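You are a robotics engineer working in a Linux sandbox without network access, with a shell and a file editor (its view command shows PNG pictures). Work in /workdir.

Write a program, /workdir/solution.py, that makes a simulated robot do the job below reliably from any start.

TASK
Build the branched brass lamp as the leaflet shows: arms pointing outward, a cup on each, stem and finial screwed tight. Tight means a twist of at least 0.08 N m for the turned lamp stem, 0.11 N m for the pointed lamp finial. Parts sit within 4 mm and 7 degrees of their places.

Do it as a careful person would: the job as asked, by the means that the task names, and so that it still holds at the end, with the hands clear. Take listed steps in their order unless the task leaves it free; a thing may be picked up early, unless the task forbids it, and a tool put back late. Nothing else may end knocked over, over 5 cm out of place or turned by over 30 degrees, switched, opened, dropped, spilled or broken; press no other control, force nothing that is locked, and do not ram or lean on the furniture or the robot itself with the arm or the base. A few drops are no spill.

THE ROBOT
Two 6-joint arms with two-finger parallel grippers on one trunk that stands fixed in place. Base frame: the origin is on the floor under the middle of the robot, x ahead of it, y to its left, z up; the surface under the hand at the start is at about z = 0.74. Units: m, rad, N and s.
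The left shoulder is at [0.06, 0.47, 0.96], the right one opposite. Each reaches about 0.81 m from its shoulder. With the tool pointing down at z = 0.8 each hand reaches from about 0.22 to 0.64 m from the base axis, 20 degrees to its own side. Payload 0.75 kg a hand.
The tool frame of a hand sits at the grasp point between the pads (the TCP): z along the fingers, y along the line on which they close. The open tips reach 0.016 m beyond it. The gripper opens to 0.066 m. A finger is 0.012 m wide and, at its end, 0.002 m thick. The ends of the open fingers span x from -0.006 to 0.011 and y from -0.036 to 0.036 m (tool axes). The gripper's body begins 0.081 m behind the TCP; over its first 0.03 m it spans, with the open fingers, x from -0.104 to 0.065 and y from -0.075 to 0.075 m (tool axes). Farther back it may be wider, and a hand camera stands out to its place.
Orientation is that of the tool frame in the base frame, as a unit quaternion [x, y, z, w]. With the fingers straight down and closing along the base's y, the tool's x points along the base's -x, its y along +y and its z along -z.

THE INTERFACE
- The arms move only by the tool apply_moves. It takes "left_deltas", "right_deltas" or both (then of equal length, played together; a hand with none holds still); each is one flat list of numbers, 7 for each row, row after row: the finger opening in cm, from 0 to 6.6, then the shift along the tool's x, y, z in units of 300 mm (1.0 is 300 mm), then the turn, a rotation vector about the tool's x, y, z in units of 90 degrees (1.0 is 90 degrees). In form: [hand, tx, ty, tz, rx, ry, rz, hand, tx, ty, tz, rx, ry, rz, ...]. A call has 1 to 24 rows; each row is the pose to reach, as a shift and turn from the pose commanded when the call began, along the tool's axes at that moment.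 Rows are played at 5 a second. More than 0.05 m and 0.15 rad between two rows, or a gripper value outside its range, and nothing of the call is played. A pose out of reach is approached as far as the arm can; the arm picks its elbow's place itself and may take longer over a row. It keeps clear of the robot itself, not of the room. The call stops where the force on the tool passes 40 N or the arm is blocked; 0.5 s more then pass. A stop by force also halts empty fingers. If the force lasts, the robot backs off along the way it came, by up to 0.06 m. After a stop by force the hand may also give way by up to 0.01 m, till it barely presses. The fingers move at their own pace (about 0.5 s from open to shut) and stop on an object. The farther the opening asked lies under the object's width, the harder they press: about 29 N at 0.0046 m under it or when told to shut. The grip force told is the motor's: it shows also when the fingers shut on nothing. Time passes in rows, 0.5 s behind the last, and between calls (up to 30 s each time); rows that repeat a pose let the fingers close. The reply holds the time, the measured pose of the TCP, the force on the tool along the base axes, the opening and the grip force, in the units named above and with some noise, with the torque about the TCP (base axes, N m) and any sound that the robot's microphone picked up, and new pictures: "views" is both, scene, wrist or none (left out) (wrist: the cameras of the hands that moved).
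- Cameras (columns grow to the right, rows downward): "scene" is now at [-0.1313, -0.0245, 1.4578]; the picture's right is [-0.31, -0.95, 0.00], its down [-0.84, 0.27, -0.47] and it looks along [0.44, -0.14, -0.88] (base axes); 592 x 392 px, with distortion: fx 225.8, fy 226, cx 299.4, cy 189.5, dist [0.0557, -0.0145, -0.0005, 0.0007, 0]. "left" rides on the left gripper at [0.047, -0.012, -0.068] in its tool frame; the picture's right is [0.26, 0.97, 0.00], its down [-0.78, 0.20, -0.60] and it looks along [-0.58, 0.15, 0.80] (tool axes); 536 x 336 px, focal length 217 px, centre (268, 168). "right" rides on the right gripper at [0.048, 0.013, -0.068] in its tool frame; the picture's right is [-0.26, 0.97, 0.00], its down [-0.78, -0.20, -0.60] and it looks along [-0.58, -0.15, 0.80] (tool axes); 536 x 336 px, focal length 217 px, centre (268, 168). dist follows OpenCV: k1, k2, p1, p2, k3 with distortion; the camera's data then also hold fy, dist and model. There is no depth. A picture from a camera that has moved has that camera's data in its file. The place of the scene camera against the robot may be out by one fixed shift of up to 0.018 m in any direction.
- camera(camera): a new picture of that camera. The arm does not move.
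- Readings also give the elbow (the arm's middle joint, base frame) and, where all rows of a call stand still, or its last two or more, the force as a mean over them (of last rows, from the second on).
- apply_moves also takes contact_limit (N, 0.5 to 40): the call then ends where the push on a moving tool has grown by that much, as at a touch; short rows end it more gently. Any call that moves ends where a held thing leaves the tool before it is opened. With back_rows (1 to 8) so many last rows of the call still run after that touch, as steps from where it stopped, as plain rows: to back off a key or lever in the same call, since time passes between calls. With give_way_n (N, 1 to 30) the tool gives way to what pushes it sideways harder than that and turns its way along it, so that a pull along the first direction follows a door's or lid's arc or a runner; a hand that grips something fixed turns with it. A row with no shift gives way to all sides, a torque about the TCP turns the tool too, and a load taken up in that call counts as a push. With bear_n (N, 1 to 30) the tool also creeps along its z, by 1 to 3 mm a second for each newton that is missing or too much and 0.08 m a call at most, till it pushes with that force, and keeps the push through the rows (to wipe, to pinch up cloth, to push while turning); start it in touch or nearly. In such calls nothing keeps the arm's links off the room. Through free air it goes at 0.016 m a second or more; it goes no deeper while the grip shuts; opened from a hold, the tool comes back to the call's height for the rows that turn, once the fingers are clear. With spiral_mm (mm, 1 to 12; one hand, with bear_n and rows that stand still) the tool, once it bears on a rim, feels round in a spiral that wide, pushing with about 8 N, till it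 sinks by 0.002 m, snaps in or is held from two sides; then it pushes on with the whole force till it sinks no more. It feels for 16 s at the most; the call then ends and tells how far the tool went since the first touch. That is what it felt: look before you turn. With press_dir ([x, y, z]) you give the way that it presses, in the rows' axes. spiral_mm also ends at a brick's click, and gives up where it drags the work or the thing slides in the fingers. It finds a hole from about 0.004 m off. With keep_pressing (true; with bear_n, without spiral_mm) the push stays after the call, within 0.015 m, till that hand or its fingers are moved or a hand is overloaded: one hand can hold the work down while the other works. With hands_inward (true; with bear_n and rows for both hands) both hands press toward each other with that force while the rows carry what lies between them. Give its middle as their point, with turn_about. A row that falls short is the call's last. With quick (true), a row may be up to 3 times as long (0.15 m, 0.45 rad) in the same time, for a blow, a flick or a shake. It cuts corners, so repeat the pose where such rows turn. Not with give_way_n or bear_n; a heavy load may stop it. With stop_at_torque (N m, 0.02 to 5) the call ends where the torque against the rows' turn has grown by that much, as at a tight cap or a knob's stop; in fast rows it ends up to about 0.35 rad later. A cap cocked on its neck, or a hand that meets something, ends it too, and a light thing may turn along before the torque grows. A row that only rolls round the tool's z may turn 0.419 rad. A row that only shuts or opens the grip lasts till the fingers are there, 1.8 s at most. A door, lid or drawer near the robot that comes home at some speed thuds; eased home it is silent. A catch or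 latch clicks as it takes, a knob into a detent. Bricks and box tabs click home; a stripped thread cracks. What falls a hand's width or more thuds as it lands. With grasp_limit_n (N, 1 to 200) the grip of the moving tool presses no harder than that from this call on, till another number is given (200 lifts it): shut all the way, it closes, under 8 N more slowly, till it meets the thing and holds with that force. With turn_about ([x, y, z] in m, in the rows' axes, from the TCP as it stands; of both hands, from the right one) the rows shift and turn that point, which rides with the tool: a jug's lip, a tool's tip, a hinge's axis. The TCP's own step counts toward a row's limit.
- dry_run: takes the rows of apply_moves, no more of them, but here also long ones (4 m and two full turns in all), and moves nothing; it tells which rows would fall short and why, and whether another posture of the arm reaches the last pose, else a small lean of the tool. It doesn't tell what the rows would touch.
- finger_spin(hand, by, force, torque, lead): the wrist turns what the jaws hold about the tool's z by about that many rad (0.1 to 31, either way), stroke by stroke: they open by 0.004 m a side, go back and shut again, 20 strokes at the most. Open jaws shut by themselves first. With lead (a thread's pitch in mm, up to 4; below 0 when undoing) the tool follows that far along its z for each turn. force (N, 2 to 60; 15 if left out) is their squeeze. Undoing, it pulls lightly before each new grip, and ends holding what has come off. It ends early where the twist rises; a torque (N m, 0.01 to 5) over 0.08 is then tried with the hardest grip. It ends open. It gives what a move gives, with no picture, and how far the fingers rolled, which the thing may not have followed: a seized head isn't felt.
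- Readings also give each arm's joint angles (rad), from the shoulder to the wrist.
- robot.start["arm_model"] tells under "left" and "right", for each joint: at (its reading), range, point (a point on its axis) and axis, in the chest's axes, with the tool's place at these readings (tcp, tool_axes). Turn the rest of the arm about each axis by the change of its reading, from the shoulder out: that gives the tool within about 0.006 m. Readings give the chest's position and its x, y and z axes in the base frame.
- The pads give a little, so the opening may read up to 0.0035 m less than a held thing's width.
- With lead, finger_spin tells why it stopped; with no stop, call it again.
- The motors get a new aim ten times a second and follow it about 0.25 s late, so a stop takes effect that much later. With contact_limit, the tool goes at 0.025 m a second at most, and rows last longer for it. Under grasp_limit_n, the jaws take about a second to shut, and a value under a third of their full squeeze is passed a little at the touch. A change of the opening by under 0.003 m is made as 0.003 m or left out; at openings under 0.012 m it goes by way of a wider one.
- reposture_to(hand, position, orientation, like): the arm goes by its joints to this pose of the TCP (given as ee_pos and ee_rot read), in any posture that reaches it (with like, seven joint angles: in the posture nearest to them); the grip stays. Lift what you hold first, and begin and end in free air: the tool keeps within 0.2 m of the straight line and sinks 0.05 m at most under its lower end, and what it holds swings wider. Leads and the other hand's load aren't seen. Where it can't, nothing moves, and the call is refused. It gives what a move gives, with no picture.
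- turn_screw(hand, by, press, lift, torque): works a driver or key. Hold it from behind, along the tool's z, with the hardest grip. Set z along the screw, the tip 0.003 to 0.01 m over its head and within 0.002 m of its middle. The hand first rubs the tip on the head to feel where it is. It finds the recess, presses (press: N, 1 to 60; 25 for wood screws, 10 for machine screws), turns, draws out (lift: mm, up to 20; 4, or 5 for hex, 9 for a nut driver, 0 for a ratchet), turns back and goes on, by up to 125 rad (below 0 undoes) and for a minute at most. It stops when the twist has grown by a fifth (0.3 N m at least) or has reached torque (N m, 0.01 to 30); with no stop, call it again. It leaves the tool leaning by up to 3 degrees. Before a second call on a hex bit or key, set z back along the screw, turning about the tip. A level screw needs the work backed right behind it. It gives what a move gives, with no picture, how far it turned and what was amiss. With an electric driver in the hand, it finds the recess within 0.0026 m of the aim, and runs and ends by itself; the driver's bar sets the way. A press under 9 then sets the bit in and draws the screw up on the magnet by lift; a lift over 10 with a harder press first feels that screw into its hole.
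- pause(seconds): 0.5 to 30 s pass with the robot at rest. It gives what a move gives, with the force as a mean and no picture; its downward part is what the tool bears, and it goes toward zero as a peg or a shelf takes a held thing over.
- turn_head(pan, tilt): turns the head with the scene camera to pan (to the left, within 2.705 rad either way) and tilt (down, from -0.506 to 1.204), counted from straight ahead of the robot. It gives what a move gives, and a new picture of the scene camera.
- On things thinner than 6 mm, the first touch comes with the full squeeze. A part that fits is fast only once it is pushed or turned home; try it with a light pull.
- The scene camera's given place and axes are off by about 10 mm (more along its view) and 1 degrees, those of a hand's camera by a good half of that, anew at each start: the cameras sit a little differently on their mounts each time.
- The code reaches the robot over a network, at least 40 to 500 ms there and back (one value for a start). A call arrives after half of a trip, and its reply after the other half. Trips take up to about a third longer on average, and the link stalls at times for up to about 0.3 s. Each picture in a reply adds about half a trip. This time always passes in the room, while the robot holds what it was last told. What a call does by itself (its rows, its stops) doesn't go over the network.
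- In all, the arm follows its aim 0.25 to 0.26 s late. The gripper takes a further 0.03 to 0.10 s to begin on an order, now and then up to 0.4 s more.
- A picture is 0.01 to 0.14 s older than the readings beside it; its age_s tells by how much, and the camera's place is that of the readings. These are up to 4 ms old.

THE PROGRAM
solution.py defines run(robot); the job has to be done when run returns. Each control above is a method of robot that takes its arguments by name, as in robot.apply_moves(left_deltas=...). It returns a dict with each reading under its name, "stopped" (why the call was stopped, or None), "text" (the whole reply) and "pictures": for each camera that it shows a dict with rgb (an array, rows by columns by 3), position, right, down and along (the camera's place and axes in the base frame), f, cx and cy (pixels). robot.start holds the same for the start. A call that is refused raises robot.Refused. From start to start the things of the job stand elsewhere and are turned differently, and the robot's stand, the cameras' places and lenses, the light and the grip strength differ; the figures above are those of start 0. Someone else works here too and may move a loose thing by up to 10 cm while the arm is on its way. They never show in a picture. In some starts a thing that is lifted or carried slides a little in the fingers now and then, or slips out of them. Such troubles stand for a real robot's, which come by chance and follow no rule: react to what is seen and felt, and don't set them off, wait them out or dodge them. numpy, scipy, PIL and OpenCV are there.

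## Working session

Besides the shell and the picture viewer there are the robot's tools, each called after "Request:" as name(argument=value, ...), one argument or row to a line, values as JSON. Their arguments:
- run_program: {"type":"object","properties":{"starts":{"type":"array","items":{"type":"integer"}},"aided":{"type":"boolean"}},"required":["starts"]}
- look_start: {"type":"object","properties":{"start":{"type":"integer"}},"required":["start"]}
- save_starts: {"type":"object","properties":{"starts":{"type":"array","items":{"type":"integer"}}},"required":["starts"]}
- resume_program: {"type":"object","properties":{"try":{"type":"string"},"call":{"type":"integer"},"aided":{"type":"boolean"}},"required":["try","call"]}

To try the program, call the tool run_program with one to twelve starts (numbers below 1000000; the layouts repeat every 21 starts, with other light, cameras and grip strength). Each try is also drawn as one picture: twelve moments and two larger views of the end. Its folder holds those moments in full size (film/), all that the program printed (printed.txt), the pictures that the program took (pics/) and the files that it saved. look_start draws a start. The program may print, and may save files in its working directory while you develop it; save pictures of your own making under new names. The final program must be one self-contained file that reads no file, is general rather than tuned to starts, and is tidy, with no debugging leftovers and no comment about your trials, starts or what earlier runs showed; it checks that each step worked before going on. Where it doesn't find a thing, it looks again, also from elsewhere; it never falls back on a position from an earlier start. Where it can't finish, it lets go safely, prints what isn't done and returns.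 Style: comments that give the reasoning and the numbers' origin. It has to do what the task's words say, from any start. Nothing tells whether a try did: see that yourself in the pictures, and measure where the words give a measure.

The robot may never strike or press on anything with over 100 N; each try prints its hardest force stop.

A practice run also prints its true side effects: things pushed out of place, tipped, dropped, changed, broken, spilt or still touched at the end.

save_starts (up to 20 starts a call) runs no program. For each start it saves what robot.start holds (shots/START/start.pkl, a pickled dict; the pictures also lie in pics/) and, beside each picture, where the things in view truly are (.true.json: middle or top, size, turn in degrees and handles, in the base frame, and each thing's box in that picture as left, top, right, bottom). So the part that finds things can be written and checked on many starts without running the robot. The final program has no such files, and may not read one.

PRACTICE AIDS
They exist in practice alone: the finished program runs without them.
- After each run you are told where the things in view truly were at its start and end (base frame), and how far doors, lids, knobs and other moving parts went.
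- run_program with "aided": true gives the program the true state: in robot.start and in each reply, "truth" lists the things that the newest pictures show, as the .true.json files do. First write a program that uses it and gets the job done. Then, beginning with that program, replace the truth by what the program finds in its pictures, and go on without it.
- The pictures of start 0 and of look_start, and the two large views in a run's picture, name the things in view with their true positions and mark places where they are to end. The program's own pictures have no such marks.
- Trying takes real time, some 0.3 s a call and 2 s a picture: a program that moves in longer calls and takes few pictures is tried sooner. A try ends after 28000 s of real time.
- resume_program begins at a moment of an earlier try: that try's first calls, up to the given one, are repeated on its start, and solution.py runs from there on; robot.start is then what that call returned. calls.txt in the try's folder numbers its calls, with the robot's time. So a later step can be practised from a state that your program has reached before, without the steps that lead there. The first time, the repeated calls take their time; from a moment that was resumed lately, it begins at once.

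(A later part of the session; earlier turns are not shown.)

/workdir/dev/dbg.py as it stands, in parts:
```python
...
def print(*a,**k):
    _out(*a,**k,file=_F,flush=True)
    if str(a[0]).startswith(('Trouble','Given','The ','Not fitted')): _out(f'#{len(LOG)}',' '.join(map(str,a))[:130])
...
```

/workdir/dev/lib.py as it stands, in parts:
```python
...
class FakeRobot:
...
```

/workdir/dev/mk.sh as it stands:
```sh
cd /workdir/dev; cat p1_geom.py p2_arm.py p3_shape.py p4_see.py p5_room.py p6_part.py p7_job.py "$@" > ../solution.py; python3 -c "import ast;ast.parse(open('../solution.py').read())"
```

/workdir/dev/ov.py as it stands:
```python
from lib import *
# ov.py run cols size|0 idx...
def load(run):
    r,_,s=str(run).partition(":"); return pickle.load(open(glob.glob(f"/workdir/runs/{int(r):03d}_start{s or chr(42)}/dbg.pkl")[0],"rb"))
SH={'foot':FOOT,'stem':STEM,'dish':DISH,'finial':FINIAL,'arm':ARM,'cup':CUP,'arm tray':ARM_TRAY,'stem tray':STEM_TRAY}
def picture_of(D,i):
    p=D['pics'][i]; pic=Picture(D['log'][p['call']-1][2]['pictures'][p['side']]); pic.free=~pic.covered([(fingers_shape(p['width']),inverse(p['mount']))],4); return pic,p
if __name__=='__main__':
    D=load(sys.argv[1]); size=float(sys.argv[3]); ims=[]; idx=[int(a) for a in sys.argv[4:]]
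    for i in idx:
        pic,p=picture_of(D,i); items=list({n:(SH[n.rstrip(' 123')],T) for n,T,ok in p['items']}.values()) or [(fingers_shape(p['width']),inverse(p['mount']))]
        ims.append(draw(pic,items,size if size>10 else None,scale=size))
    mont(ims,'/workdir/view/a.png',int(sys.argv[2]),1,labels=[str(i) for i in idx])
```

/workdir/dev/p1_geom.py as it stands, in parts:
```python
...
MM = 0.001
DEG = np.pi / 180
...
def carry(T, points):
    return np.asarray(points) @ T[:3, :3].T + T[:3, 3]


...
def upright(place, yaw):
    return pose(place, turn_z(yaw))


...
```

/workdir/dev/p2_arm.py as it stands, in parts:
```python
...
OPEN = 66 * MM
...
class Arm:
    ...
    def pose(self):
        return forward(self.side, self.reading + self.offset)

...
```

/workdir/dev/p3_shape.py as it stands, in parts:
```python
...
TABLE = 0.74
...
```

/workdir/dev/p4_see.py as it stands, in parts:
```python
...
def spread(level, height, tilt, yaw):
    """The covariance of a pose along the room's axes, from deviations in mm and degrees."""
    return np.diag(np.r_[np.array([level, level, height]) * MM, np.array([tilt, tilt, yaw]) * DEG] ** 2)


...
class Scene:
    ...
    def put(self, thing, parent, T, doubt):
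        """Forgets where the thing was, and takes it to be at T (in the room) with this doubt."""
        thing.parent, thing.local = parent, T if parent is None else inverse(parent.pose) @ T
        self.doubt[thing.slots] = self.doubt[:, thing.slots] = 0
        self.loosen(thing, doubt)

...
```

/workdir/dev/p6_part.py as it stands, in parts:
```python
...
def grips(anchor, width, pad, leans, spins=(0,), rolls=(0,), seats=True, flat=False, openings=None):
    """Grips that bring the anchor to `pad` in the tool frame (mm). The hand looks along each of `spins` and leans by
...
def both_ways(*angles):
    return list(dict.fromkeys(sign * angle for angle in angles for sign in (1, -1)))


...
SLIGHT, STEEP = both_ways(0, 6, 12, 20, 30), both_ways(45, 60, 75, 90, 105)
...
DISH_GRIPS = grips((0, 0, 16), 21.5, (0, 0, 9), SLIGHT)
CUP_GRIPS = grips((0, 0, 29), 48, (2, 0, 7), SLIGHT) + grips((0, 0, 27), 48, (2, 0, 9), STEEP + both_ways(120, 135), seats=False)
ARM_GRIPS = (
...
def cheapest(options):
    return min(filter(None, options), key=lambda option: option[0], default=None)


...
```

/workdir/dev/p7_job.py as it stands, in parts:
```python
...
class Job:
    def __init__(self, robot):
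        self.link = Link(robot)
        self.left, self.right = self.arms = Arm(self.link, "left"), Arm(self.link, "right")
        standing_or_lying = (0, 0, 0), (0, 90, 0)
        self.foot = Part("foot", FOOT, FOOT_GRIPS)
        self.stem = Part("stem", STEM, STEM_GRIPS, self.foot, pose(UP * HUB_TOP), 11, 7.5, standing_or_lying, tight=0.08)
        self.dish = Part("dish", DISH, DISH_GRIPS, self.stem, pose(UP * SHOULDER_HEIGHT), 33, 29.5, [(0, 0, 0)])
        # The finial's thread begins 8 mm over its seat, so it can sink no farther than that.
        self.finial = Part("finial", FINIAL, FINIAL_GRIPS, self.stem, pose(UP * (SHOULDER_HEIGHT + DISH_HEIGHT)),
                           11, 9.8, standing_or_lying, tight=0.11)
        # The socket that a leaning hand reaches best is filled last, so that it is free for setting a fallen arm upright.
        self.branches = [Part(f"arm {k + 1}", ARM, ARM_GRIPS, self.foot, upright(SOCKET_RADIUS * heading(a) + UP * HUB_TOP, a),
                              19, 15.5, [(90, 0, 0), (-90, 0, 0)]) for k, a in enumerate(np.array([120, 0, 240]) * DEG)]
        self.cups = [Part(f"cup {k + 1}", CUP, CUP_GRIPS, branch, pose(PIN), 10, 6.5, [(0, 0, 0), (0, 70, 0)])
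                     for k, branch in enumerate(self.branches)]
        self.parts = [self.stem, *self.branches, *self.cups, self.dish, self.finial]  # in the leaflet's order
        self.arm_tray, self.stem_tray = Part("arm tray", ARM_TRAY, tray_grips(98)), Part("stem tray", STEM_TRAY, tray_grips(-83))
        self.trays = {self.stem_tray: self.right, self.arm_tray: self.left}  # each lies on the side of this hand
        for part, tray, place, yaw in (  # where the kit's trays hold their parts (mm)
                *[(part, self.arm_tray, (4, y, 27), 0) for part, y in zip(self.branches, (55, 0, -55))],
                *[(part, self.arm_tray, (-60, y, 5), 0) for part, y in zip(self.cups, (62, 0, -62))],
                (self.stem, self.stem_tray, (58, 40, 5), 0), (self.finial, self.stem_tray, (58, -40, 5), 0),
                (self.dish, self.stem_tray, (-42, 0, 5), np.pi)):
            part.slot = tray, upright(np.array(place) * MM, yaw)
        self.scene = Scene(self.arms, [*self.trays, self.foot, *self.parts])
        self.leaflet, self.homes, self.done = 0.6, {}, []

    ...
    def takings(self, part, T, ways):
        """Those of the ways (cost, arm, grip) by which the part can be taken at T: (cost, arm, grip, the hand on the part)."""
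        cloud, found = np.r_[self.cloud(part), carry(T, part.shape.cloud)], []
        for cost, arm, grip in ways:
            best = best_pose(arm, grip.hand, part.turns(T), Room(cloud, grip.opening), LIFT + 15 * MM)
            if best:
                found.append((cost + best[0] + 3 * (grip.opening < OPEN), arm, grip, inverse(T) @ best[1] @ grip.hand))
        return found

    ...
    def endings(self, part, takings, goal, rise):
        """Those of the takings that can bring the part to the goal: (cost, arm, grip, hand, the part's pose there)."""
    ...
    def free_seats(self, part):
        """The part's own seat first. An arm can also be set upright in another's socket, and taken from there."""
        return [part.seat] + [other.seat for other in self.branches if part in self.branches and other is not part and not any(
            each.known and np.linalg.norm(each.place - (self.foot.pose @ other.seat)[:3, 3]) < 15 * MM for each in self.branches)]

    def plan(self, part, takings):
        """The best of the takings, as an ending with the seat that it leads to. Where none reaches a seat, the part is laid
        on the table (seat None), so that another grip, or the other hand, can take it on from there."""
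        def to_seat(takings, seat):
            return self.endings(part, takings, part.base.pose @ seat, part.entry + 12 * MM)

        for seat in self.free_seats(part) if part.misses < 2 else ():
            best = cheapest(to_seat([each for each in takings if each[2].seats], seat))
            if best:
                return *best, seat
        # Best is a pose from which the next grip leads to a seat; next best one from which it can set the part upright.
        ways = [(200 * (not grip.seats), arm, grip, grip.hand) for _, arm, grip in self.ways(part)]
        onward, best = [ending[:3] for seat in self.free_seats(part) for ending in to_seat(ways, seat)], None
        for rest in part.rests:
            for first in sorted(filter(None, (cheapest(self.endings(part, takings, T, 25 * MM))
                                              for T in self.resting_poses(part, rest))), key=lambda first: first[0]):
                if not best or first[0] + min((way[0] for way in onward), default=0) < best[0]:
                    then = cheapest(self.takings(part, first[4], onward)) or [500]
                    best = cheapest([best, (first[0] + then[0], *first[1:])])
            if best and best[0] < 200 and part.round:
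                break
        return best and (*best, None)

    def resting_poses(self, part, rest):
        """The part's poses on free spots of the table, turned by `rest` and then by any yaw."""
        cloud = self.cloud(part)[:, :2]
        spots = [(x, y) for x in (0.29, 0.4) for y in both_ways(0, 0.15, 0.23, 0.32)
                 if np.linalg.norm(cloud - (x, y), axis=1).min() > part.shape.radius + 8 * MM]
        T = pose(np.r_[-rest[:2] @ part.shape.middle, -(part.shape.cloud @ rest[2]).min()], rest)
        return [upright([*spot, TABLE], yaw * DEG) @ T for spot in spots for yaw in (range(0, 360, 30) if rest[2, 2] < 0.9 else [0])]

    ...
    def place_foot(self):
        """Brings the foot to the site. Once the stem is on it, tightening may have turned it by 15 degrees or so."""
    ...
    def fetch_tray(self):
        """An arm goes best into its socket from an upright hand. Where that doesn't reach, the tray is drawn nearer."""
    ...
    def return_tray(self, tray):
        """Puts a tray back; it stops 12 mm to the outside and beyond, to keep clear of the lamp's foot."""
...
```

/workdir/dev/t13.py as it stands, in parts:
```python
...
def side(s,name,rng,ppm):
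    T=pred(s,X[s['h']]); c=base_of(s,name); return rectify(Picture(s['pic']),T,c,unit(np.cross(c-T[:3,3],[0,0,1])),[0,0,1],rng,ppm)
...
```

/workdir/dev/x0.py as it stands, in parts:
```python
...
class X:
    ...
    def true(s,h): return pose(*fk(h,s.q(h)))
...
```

```bash
cd /workdir/dev; python3 - <<'EOF'
def sub(f,a,b):
    s=open(f).read(); assert a in s,(f,a); open(f,'w').write(s.replace(a,b,1))
f='p7_job.py'
s=open(f).read(); a=s.index('        def to_seat(takings, seat):'); b=s.index('        for rest in part.rests:')
s=s[:a]+'''        def to_seat(takings, seat):
            return self.endings(part, [each for each in takings if each[2].seats], part.base.pose @ seat, part.entry + 12 * MM)

        for seat in self.free_seats(part) if part.misses < 2 else ():
            best = cheapest(to_seat(takings, seat))
            if best:
                return *best, seat
        # Best is a pose from which the next grip leads to a seat; next best one from which it can stand the part up.
        ways, best = [(*way, way[2].hand) for way in self.ways(part)], None
        onward = [ending[:3] for seat in self.free_seats(part) for ending in to_seat(ways, seat)]
        for T in self.resting_poses(part, part.rests[0])[::2] if part.round else ():
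            onward += [(200, *ending[1:3]) for ending in self.endings(part, [way for way in ways if not way[2].seats], T, 25 * MM)]
        onward = list(dict.fromkeys(onward))
'''+s[b:]
open(f,'w').write(s)
sub(f,"[(0, 0, 0), (0, 70, 0)])","[(0, 0, 0), (0, 70, 0), (0, 90, 0)])")
sub('p6_part.py',"CUP_GRIPS = grips((0, 0, 29), 48, (2, 0, 7), SLIGHT) + grips((0, 0, 27), 48, (2, 0, 9), STEEP + both_ways(120, 135), seats=False)",
"""CUP_GRIPS = (grips((0, 0, 29), 48, (2, 0, 7), SLIGHT) + grips((0, 0, 27), 48, (2, 0, 9), STEEP[:6], seats=False)
             + grips((0, 0, 2), 26.5, (2.5, 0, 10), both_ways(135, 180), seats=False, openings=[40]))  # one that is upside down""")
EOF
export OMP_NUM_THREADS=1 OPENBLAS_NUM_THREADS=1; (python3 t3.py finial 8 > /tmp/a.txt 2>&1 & (python3 t3.py "cup 2" 8) >/tmp/b.txt 2>&1; wait); cat /tmp/a.txt /tmp/b.txt; sh mk.sh dbg.py
```

```text
[ 558. -391.] tilt90 tray: r c74 g19 45/45>T r c0 g0 0/0>S 5.8s
[ 539. -268.] tilt90 tray: r c74 g19 45/45>T r c0 g0 0/0>S 4.7s
[ 523. -223.] tilt90 tray: r c509 g24 0/0>T r c77 g20 30/60>T r c0 g0 0/0>S 11.1s
[ 529. -153.] tilt90 : r c240 g24 0/0>T r c78 g20 30/60>T r c0 g0 0/0>S 14.3s
[ 595. -418.] tilt90 tray: r c239 g24 0/0>T r c74 g18 45/45>T r c0 g0 0/0>S 14.3s
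[ 487. -280.] tilt90 : r c257 g24 0/0>T r c74 g18 45/45>T r c0 g0 0/0>S 12.7s
[361. -77.] tilt90 : r c281 g35 15/0>T r c75 g19 45/45>T r c0 g0 0/0>S 14.1s
[ 480. -277.] tilt90 tray: r c76 g20 30/60>T r c0 g0 0/0>S 5.4s
finial 8 of 8
[388. 231.] tilt63 tray: l c39 g7 33/30>S 0.3s
[317. 208.] tilt63 : l c45 g7 33/30>S 0.3s
[382. 234.] tilt63 tray: l c42 g8 33/30>S 0.6s
[429. 221.] tilt63 tray: l c68 g16 35/30>S 0.6s
[428. 203.] tilt63 tray: l c83 g6 46/20>S 0.4s
[304. 191.] tilt180 : l c179 g30 45/52>T l c85 g8 60/30>S 7.2s
[307. 111.] tilt63 : l c56 g20 3/60>T l c0 g0 0/0>S 5.8s
[311. 175.] tilt0 : l c1 g0 0/0>S 1.7s
cup 2 8 of 8
```

Request:
run_program(
  starts=[3,4],
  aided=true,
)

```text
start 3: the program ran to its end; ended at 47 s after 26 calls; force stops 0; side effects: none; picture: runs/030_start3/film.png
truly, at the start (base frame, m): brass lamp foot middle [0.536, -0.046, 0.783], turned -106.0 degrees; curved lamp arm middle [0.573, 0.255, 0.773], turned 6.0 degrees; small lamp cup middle [0.473, 0.252, 0.76], turned -84.0 degrees; curved lamp arm middle [0.578, 0.201, 0.773], turned 6.0 degrees; small lamp cup middle [0.479, 0.191, 0.76], turned -84.0 degrees; curved lamp arm middle [0.584, 0.146, 0.773], turned 6.0 degrees; small lamp cup middle [0.486, 0.129, 0.76], turned -84.0 degrees; five-spout lamp dish middle [0.504, -0.24, 0.756], turned -92.0 degrees; turned lamp stem middle [0.606, -0.204, 0.795], turned -92.0 degrees; pointed lamp finial middle [0.603, -0.284, 0.772], turned -92.0 degrees; lamp stem tray middle [0.546, -0.241, 0.748], turned -92.0 degrees; lamp arm tray middle [0.539, 0.197, 0.753], turned -84.0 degrees; branched lamp leaflet middle [0.805, -0.04, 0.873], turned -97.0 degrees
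truly, at the end (base frame, m): brass lamp foot middle [0.536, -0.046, 0.783], turned -106.0 degrees; curved lamp arm middle [0.573, 0.255, 0.773], turned 6.0 degrees; small lamp cup middle [0.473, 0.252, 0.76], turned -84.0 degrees; curved lamp arm middle [0.578, 0.201, 0.773], turned 6.0 degrees; small lamp cup middle [0.479, 0.191, 0.76], turned -84.0 degrees; curved lamp arm middle [0.584, 0.146, 0.773], turned 6.0 degrees; small lamp cup middle [0.486, 0.129, 0.76], turned -84.0 degrees; five-spout lamp dish middle [0.504, -0.24, 0.756], turned -92.0 degrees; turned lamp stem middle [0.606, -0.204, 0.795], turned -92.0 degrees; pointed lamp finial middle [0.603, -0.284, 0.772], turned -92.0 degrees; lamp stem tray middle [0.546, -0.241, 0.748], turned -92.0 degrees; lamp arm tray middle [0.539, 0.197, 0.753], turned -84.0 degrees
#25 Trouble: the arms can't be brought within reach
#25 Trouble: the arms can't be brought within reach
#25 Trouble: the arms can't be brought within reach
#25 Trouble: the arms can't be brought within reach
#25 Trouble: the arms can't be brought within reach
#25 Trouble: the arms can't be brought within reach
#25 Trouble: the arms can't be brought within reach
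#25 Trouble: the arms can't be brought within reach
#25 Given up, because the arms can't be brought within reach.
#26 Not fitted: stem, arm 1, arm 2, arm 3, cup 1, cup 2, cup 3, dish, finial

start 4: the program ran to its end; ended at 64 s after 30 calls; force stops 0; side effects: none; picture: runs/030_start4/film.png
truly, at the start (base frame, m): brass lamp foot middle [0.468, -0.182, 0.783], turned -77.0 degrees; curved lamp arm middle [0.518, 0.123, 0.773], turned 4.0 degrees; small lamp cup middle [0.419, 0.122, 0.76], turned -86.0 degrees; curved lamp arm middle [0.523, 0.068, 0.773], turned 4.0 degrees; small lamp cup middle [0.423, 0.061, 0.76], turned -86.0 degrees; curved lamp arm middle [0.527, 0.014, 0.773], turned 4.0 degrees; small lamp cup middle [0.428, 0.0, 0.76], turned -86.0 degrees; five-spout lamp dish middle [0.447, -0.407, 0.756], turned -91.0 degrees; turned lamp stem middle [0.548, -0.369, 0.795], turned -91.0 degrees; pointed lamp finial middle [0.546, -0.449, 0.772], turned -91.0 degrees; lamp arm tray middle [0.483, 0.066, 0.753], turned -86.0 degrees; lamp stem tray middle [0.489, -0.408, 0.748], turned -91.0 degrees; branched lamp leaflet middle [0.73, -0.158, 0.873], turned -86.0 degrees
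truly, at the end (base frame, m): brass lamp foot middle [0.468, -0.182, 0.783], turned -77.0 degrees; curved lamp arm middle [0.518, 0.123, 0.773], turned 4.0 degrees; small lamp cup middle [0.419, 0.122, 0.76], turned -86.0 degrees; curved lamp arm middle [0.523, 0.068, 0.773], turned 4.0 degrees; small lamp cup middle [0.423, 0.061, 0.76], turned -86.0 degrees; curved lamp arm middle [0.527, 0.014, 0.773], turned 4.0 degrees; small lamp cup middle [0.428, 0.0, 0.76], turned -86.0 degrees; five-spout lamp dish middle [0.447, -0.407, 0.756], turned -91.0 degrees; turned lamp stem middle [0.548, -0.369, 0.795], turned -91.0 degrees; pointed lamp finial middle [0.546, -0.449, 0.772], turned -91.0 degrees; lamp stem tray middle [0.489, -0.408, 0.748], turned -91.0 degrees; rosewood cloth box middle [0.517, 0.665, 0.768], turned -90.0 degrees
#29 Trouble: the arms can't be brought within reach
#29 Trouble: the arms can't be brought within reach
#29 Trouble: the arms can't be brought within reach
#29 Trouble: the arms can't be brought within reach
#29 Trouble: the arms can't be brought within reach
#29 Trouble: the arms can't be brought within reach
#29 Trouble: the arms can't be brought within reach
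#29 Trouble: the arms can't be brought within reach
#29 Given up, because the arms can't be brought within reach.
#30 Not fitted: stem, arm 1, arm 2, arm 3, cup 1, cup 2, cup 3, dish, finial
```

```bash
cd /workdir/dev; python3 - <<'EOF'
def sub(f,a,b):
    s=open(f).read(); assert a in s,(f,a); open(f,'w').write(s.replace(a,b,1))
sub('p7_job.py','''        cloud, found = np.r_[self.cloud(part), carry(T, part.shape.cloud)], []
''','''        cloud, found = self.cloud(part), []
        if part in self.parts:
            cloud = np.r_[cloud, carry(T, part.shape.cloud)]
''')
EOF
cat > t4.py <<'EOF'
from ov import *
D=load('29:4')
def layout(s):
    L=[]
    for f in glob.glob(f'/workdir/shots/{s}/pics/*.true.json'):
        x=json.load(open(f)); L+=x if isinstance(x,list) else x['things']
    def g(k):
        x=[x for x in L if k in x['name']]
        return x and upright([*(x[0].get('centre') or x[0].get('middle'))[:2],TABLE],(x[0].get('yaw',x[0].get('turned'))+90)*DEG)
    return g('foot'),g('arm tray'),g('stem tray')
z=spread(0,0,0,0); ln=lambda H:round(np.arccos(min(1,-H[2,2]))/DEG)
for s in map(int,sys.argv[1:]):
    F,A,S=layout(s)
    if not len(A): continue
    if not len(S): S=upright([A[0,3],A[1,3]-.46,TABLE],0)
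    j=Job(FakeRobot(D['start'])); put=j.scene.put; put(j.foot,None,F,z); put(j.arm_tray,None,A,z); put(j.stem_tray,None,S,z); j.homes={j.arm_tray:A,j.stem_tray:S}
    j.leaflet=.02+max(carry(h,e.shape.cloud)[:,0].max() for e,h in j.homes.items())
    for p in j.parts: put(p,p.slot[0],p.slot[0].pose@p.slot[1],z)
    txt=[str(s)]; t=time.time()
    def slide(thing,goal):
        b=cheapest(j.endings(thing,j.takings(thing,thing.pose,j.ways(thing)),goal,12*MM))
        txt.append(f"{thing.name[:5]}:"+(f"{b[1].side[0]}{b[0]:.0f}/{ln(thing.pose@b[3])}" if b else 'NONE')); put(thing,None,goal,z); return True
    j.slide=slide; j.fetch_tray(); j.place_foot()
    for p in j.parts:
        r=j.plan(p,j.takings(p,p.pose,j.ways(p)))
        txt.append(f"{p.name[0]}{p.name[-1]}:"+(f"{r[1].side[0]}{r[0]:.0f}/{ln(p.pose@r[3])}{'n'*(r[2].opening<OPEN)}{'T'*(r[5] is None)}" if r else 'NONE')); put(p,p.base,p.goal,z); j.done.append(p)
    j.return_tray(j.arm_tray); print(*txt,f'{time.time()-t:.0f}s')
EOF
export OMP_NUM_THREADS=1 OPENBLAS_NUM_THREADS=1; (python3 t4.py 0 1 2 3 4 5 6 7 8 9 > /tmp/a.txt 2>&1 & python3 t4.py 10 11 12 13 14 15 16 17 18 19 >/tmp/b.txt 2>&1; wait); cat /tmp/a.txt /tmp/b.txt
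```

```text
0 foot:r7/0 sm:r0/0 a1:l13/0 a2:l8/0 a3:l10/0 c1:l1/0 c2:l0/0 c3:l0/0 dh:r16/0n fl:r0/0 11s
1 arm t:l12/0 foot:r0/0 sm:r0/0 a1:l13/0 a2:l8/0 a3:l10/0 c1:l1/0 c2:l0/0 c3:l2/0 dh:r16/0n fl:r0/0 arm t:l11/0 13s
2 arm t:l11/0 foot:r17/15 sm:r6/6 a1:l13/0 a2:l8/0 a3:l11/0 c1:l1/0 c2:l1/0 c3:l1/0 dh:r16/0n fl:r0/0 10s
3 arm t:l11/0 foot:r25/22 sm:r6/6 a1:l13/0 a2:l8/0 a3:l10/0 c1:l1/0 c2:l1/0 c3:l1/0 dh:r16/0n fl:r0/0 arm t:l10/0 10s
4 arm t:l12/0 foot:r1/0 sm:r0/0 a1:l13/0 a2:l8/0 a3:l10/0 c1:l1/0 c2:l0/0 c3:l2/0 dh:r16/0n fl:r0/0 arm t:l11/0 12s
5 arm t:l12/0 foot:r2/0 sm:r0/0 a1:l13/0 a2:l8/0 a3:l10/0 c1:l1/0 c2:l0/0 c3:l2/0 dh:r16/0n fl:r0/0 arm t:l10/0 12s
6 arm t:l12/0 foot:r1/0 sm:r0/0 a1:l12/0 a2:l8/0 a3:l10/0 c1:l1/0 c2:l0/0 c3:l2/0 dh:r16/0n fl:r0/0 arm t:l11/0 12s
7 arm t:l12/0 foot:r2/0 sm:r0/0 a1:l13/0 a2:l8/0 a3:l10/0 c1:l1/0 c2:l1/0 c3:l0/0 dh:r16/0n fl:r0/0 arm t:l10/0 11s
8 arm t:l11/0 foot:r17/15 sm:r0/0 a1:l13/0 a2:l8/0 a3:l10/0 c1:l1/0 c2:l1/0 c3:l0/0 dh:r16/0n fl:r0/0 arm t:l10/0 10s
9 arm t:l11/0 foot:r25/22 sm:r6/6 a1:l13/0 a2:l8/0 a3:l10/0 c1:l1/0 c2:l1/0 c3:l1/0 dh:r16/0n fl:r0/0 10s
10 arm t:l11/0 foot:r0/0 sm:r0/0 a1:l13/0 a2:l8/0 a3:l10/0 c1:l1/0 c2:l0/0 c3:l0/0 dh:r16/0n fl:r0/0 arm t:l10/0 11s
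11 arm t:l11/0 foot:r17/15 sm:r0/0 a1:l13/0 a2:l8/0 a3:l10/0 c1:l1/0 c2:l1/0 c3:l1/0 dh:r16/0n fl:r0/0 arm t:l10/0 11s
12 foot:r17/15 sm:r6/6 a1:l13/0 a2:l8/0 a3:l10/0 c1:l1/0 c2:l0/0 c3:l0/0 dh:r16/0n fl:r0/0 10s
13 arm t:l12/0 foot:r1/0 sm:r0/0 a1:l13/0 a2:l8/0 a3:l10/0 c1:l1/0 c2:l0/0 c3:l0/0 dh:r16/0n fl:r0/0 arm t:l10/0 11s
14 foot:r25/22 sm:r6/6 a1:l13/0 a2:l8/0 a3:l10/0 c1:l1/0 c2:l1/0 c3:l1/0 dh:r16/0n fl:r0/0 10s
15 foot:r17/15 sm:r6/6 a1:l13/0 a2:l9/0 a3:l11/0 c1:l1/0 c2:l1/0 c3:l1/0 dh:r16/0n fl:r0/0 10s
16 arm t:l12/0 foot:r1/0 sm:r0/0 a1:l13/0 a2:l8/0 a3:l10/0 c1:l1/0 c2:l0/0 c3:l1/0 dh:r16/0n fl:r0/0 arm t:l11/0 12s
17 foot:r9/8 sm:r0/0 a1:l13/0 a2:l8/0 a3:l10/0 c1:l1/0 c2:l1/0 c3:l1/0 dh:r16/0n fl:r0/0 11s
19 arm t:l12/0 foot:r0/0 sm:r0/0 a1:l13/0 a2:l8/0 a3:l10/0 c1:l1/0 c2:l0/0 c3:l1/0 dh:r16/0n fl:r0/0 arm t:l11/0 12s
```

```bash
cd /workdir/dev; sh mk.sh dbg.py; wc -l ../solution.py; cat p6_part.py
```

```text
1823 ../solution.py


# ----------------------------------------------------------------------------
# The parts, and the ways to hold them
# ----------------------------------------------------------------------------

class Grip:
    """`hand` is the hand's pose on the part, which is `width` wide at `anchor`, the point between the pads.
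    The fingers come on with `opening`. A grip that `seats` is fit for the last millimetre; others only move the part."""

    def __init__(self, hand, anchor, width, opening, seats, flat):
        self.hand, self.anchor, self.width, self.opening, self.seats, self.flat = hand, anchor, width, opening, seats, flat


def grips(anchor, width, pad, leans, spins=(0,), rolls=(0,), seats=True, flat=False, openings=None):
    """Grips that bring the anchor to `pad` in the tool frame (mm). The hand looks along each of `spins` and leans by
    each of `leans` about the line on which it closes, in a frame that is turned by each of `rolls` about x (degrees).
    Wide open fingers hide less from the camera; narrow ones fit in between things."""
    anchor, pad = np.array(anchor) * MM, np.array(pad) * MM
    return [Grip(pose(anchor, turn([roll * DEG, 0, 0])) @ hand_pose([0, 0, 0], spin * DEG, lean * DEG) @ pose(-pad),
                 anchor, width * MM, opening * MM, seats, flat)
            for opening in openings or (66, width + 12) for lean in leans for spin in spins for roll in rolls]


def both_ways(*angles):
    return list(dict.fromkeys(sign * angle for angle in angles for sign in (1, -1)))


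ALL_ROUND = range(0, 360, 15)
SLIGHT, STEEP = both_ways(0, 6, 12, 20, 30), both_ways(45, 60, 75, 90, 105)

# The fingertips reach 6 mm past the pad's point and are 10 wide; their lowest corner has to stay 2 mm over the hub.
FOOT_GRIPS = [grip for lean in both_ways(0, 8, 15, 22, 30, 40) for grip in grips(
    (0, 0, 78 + 6 * np.cos(lean * DEG) + 5 * np.sin(abs(lean) * DEG)), 7.7, (2.5, 0, 10), [lean], ALL_ROUND, openings=[66])]
LAMP_GRIPS = grips((0, 0, 111), 25, (0, 0, 5), both_ways(0, 12, 25, 40, 60, 75), ALL_ROUND, openings=[50])
STEM_GRIPS = grips((0, 0, 35), 25, (0, 0, 5), SLIGHT) + grips((0, 0, 35), 25, (2.5, 0, 10), STEEP, seats=False)
FINIAL_GRIPS = grips((0, 0, 27), 23, (0, 0, 9), SLIGHT) + grips((0, 0, 27), 23, (2.5, 0, 11), STEEP, seats=False)
DISH_GRIPS = grips((0, 0, 16), 21.5, (0, 0, 9), SLIGHT)
CUP_GRIPS = (grips((0, 0, 29), 48, (2, 0, 7), SLIGHT) + grips((0, 0, 27), 48, (2, 0, 9), STEEP[:6], seats=False)
             + grips((0, 0, 2), 26.5, (2.5, 0, 10), both_ways(135, 180), seats=False, openings=[40]))  # one that is upside down
ARM_GRIPS = (
    # By its flat sides, with the camera over the pin and so away from the stem.
    grips((20, 0, 13), 10, (0, 0, 8), both_ways(0, 15, 30, 45), [180], flat=True)
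    # One that lies on its side is taken across its disc. The hand leans one way to take it and the other way
    # to seat it, which sets it upright; at the seat the camera is then on top, and sees the socket.
    + grips((64, 0, 18.5), 26, (2.5, 0, 10), (-20, -35, -43, -50, -57, -65), (90, -90))
    + grips((64, 0, 18.5), 26, (2.5, 0, 10), STEEP, (90, -90), seats=False, openings=[38])
    + grips((15, 0, 14), 10, (2.5, 0, 13), both_ways(0, 20, 35), (0, 180), (90, -90), seats=False, openings=[24]))


def tray_grips(side):
    """By the wall that faces the shoulder, where no part stands near."""
    return grips((-5, side, 10), 4, (2.5, 0, 13), both_ways(0, 8, 15, 22, 30, 40), (0, 180), openings=[20])


class Part(Thing):
    """It belongs on `base` at `seat`, and first meets its peg or socket `entry` mm above that; from `caught` on
    it can't miss any more. `rests` are turns (rotation vectors, degrees) in which it may be laid on the table."""

    def __init__(self, name, shape, grips, base=None, seat=None, entry=0, caught=0, rests=(), tight=None):
        super().__init__(name, shape)
        self.grips, self.base, self.seat, self.tight = grips, base, seat, tight
        self.entry, self.caught, self.rests = entry * MM, caught * MM, [turn(np.array(rest) * DEG) for rest in rests]
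        self.round = shape in (STEM, FINIAL, CUP, DISH)
        self.target = seat  # the seat that it is on its way to
        self.grip = self.last = self.slot = None  # how it is held, where it was last known, its place in the kit
        self.misses = 0  # how often it didn't go on in the present grip

    @property
    def goal(self):
        return self.base.pose @ self.target

    @property
    def astray(self):
        """Where its lowest point is, from where that should end."""
        lowest = UP * self.shape.low[2]
        return carry(self.pose, lowest) - carry(self.goal, lowest)

    @property
    def askew(self):
        off = inverse(self.goal) @ self.pose
        return np.arccos(np.clip(off[2, 2], -1, 1)) if self.round else np.linalg.norm(turn_of(off[:3, :3]))

    def seated(self, height=3 * MM):
        """A millimetre and 1.5 degrees inside what the task allows, which is about what the pictures may be off."""
        return self.parent is self.base and np.hypot(*self.astray[:2]) < 3 * MM and self.astray[2] < height and self.askew < 5.5 * DEG

    def turns(self, T):
        """A round part is the same at any turn about its axis; if it lies, the first has its y level."""
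        level = np.arctan2(T[2, 1], T[2, 0])
        return [T @ upright([0, 0, 0], level + a * DEG) for a in ALL_ROUND] if self.round else [T]


def cheapest(options):
    return min(filter(None, options), key=lambda option: option[0], default=None)


def best_pose(arm, hand, poses, room, rise):
    """Of a part's poses, the best for a hand that sits on it at `hand` and comes from `rise` above: (cost, pose) or None.
    Costs are in degrees of lean; a rolled wrist adds a little, and a gap of under 10 mm much."""
    options, best = [], None
    for T in poses:
        H = T @ hand
        if H[2, 2] < -0.2 and abs(H[2, 1]) < 0.55 and arm.reaches(H, raised(H, rise), bend=0.42):
            q, lean = arm.joints_for(H), np.arccos(min(-H[2, 2], 1)) / DEG
            options.append((lean / 2 + (lean / 20) ** 2 + 20 * abs(H[2, 1]) + 2 * abs(q[5]) + 4 * max(0, abs(q[3]) - 1), T))
    for cost, T in sorted(options, key=lambda option: option[0]):
        if best and cost > best[0]:
            break
        gap = min(room.at(raised(T @ hand, height)) for height in (0, 12 * MM))
        if gap > 0.5 * MM:
            best = cheapest([best, (cost + 0.3 * max(0, 10 - gap / MM) ** 2, T)])
    return best
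```

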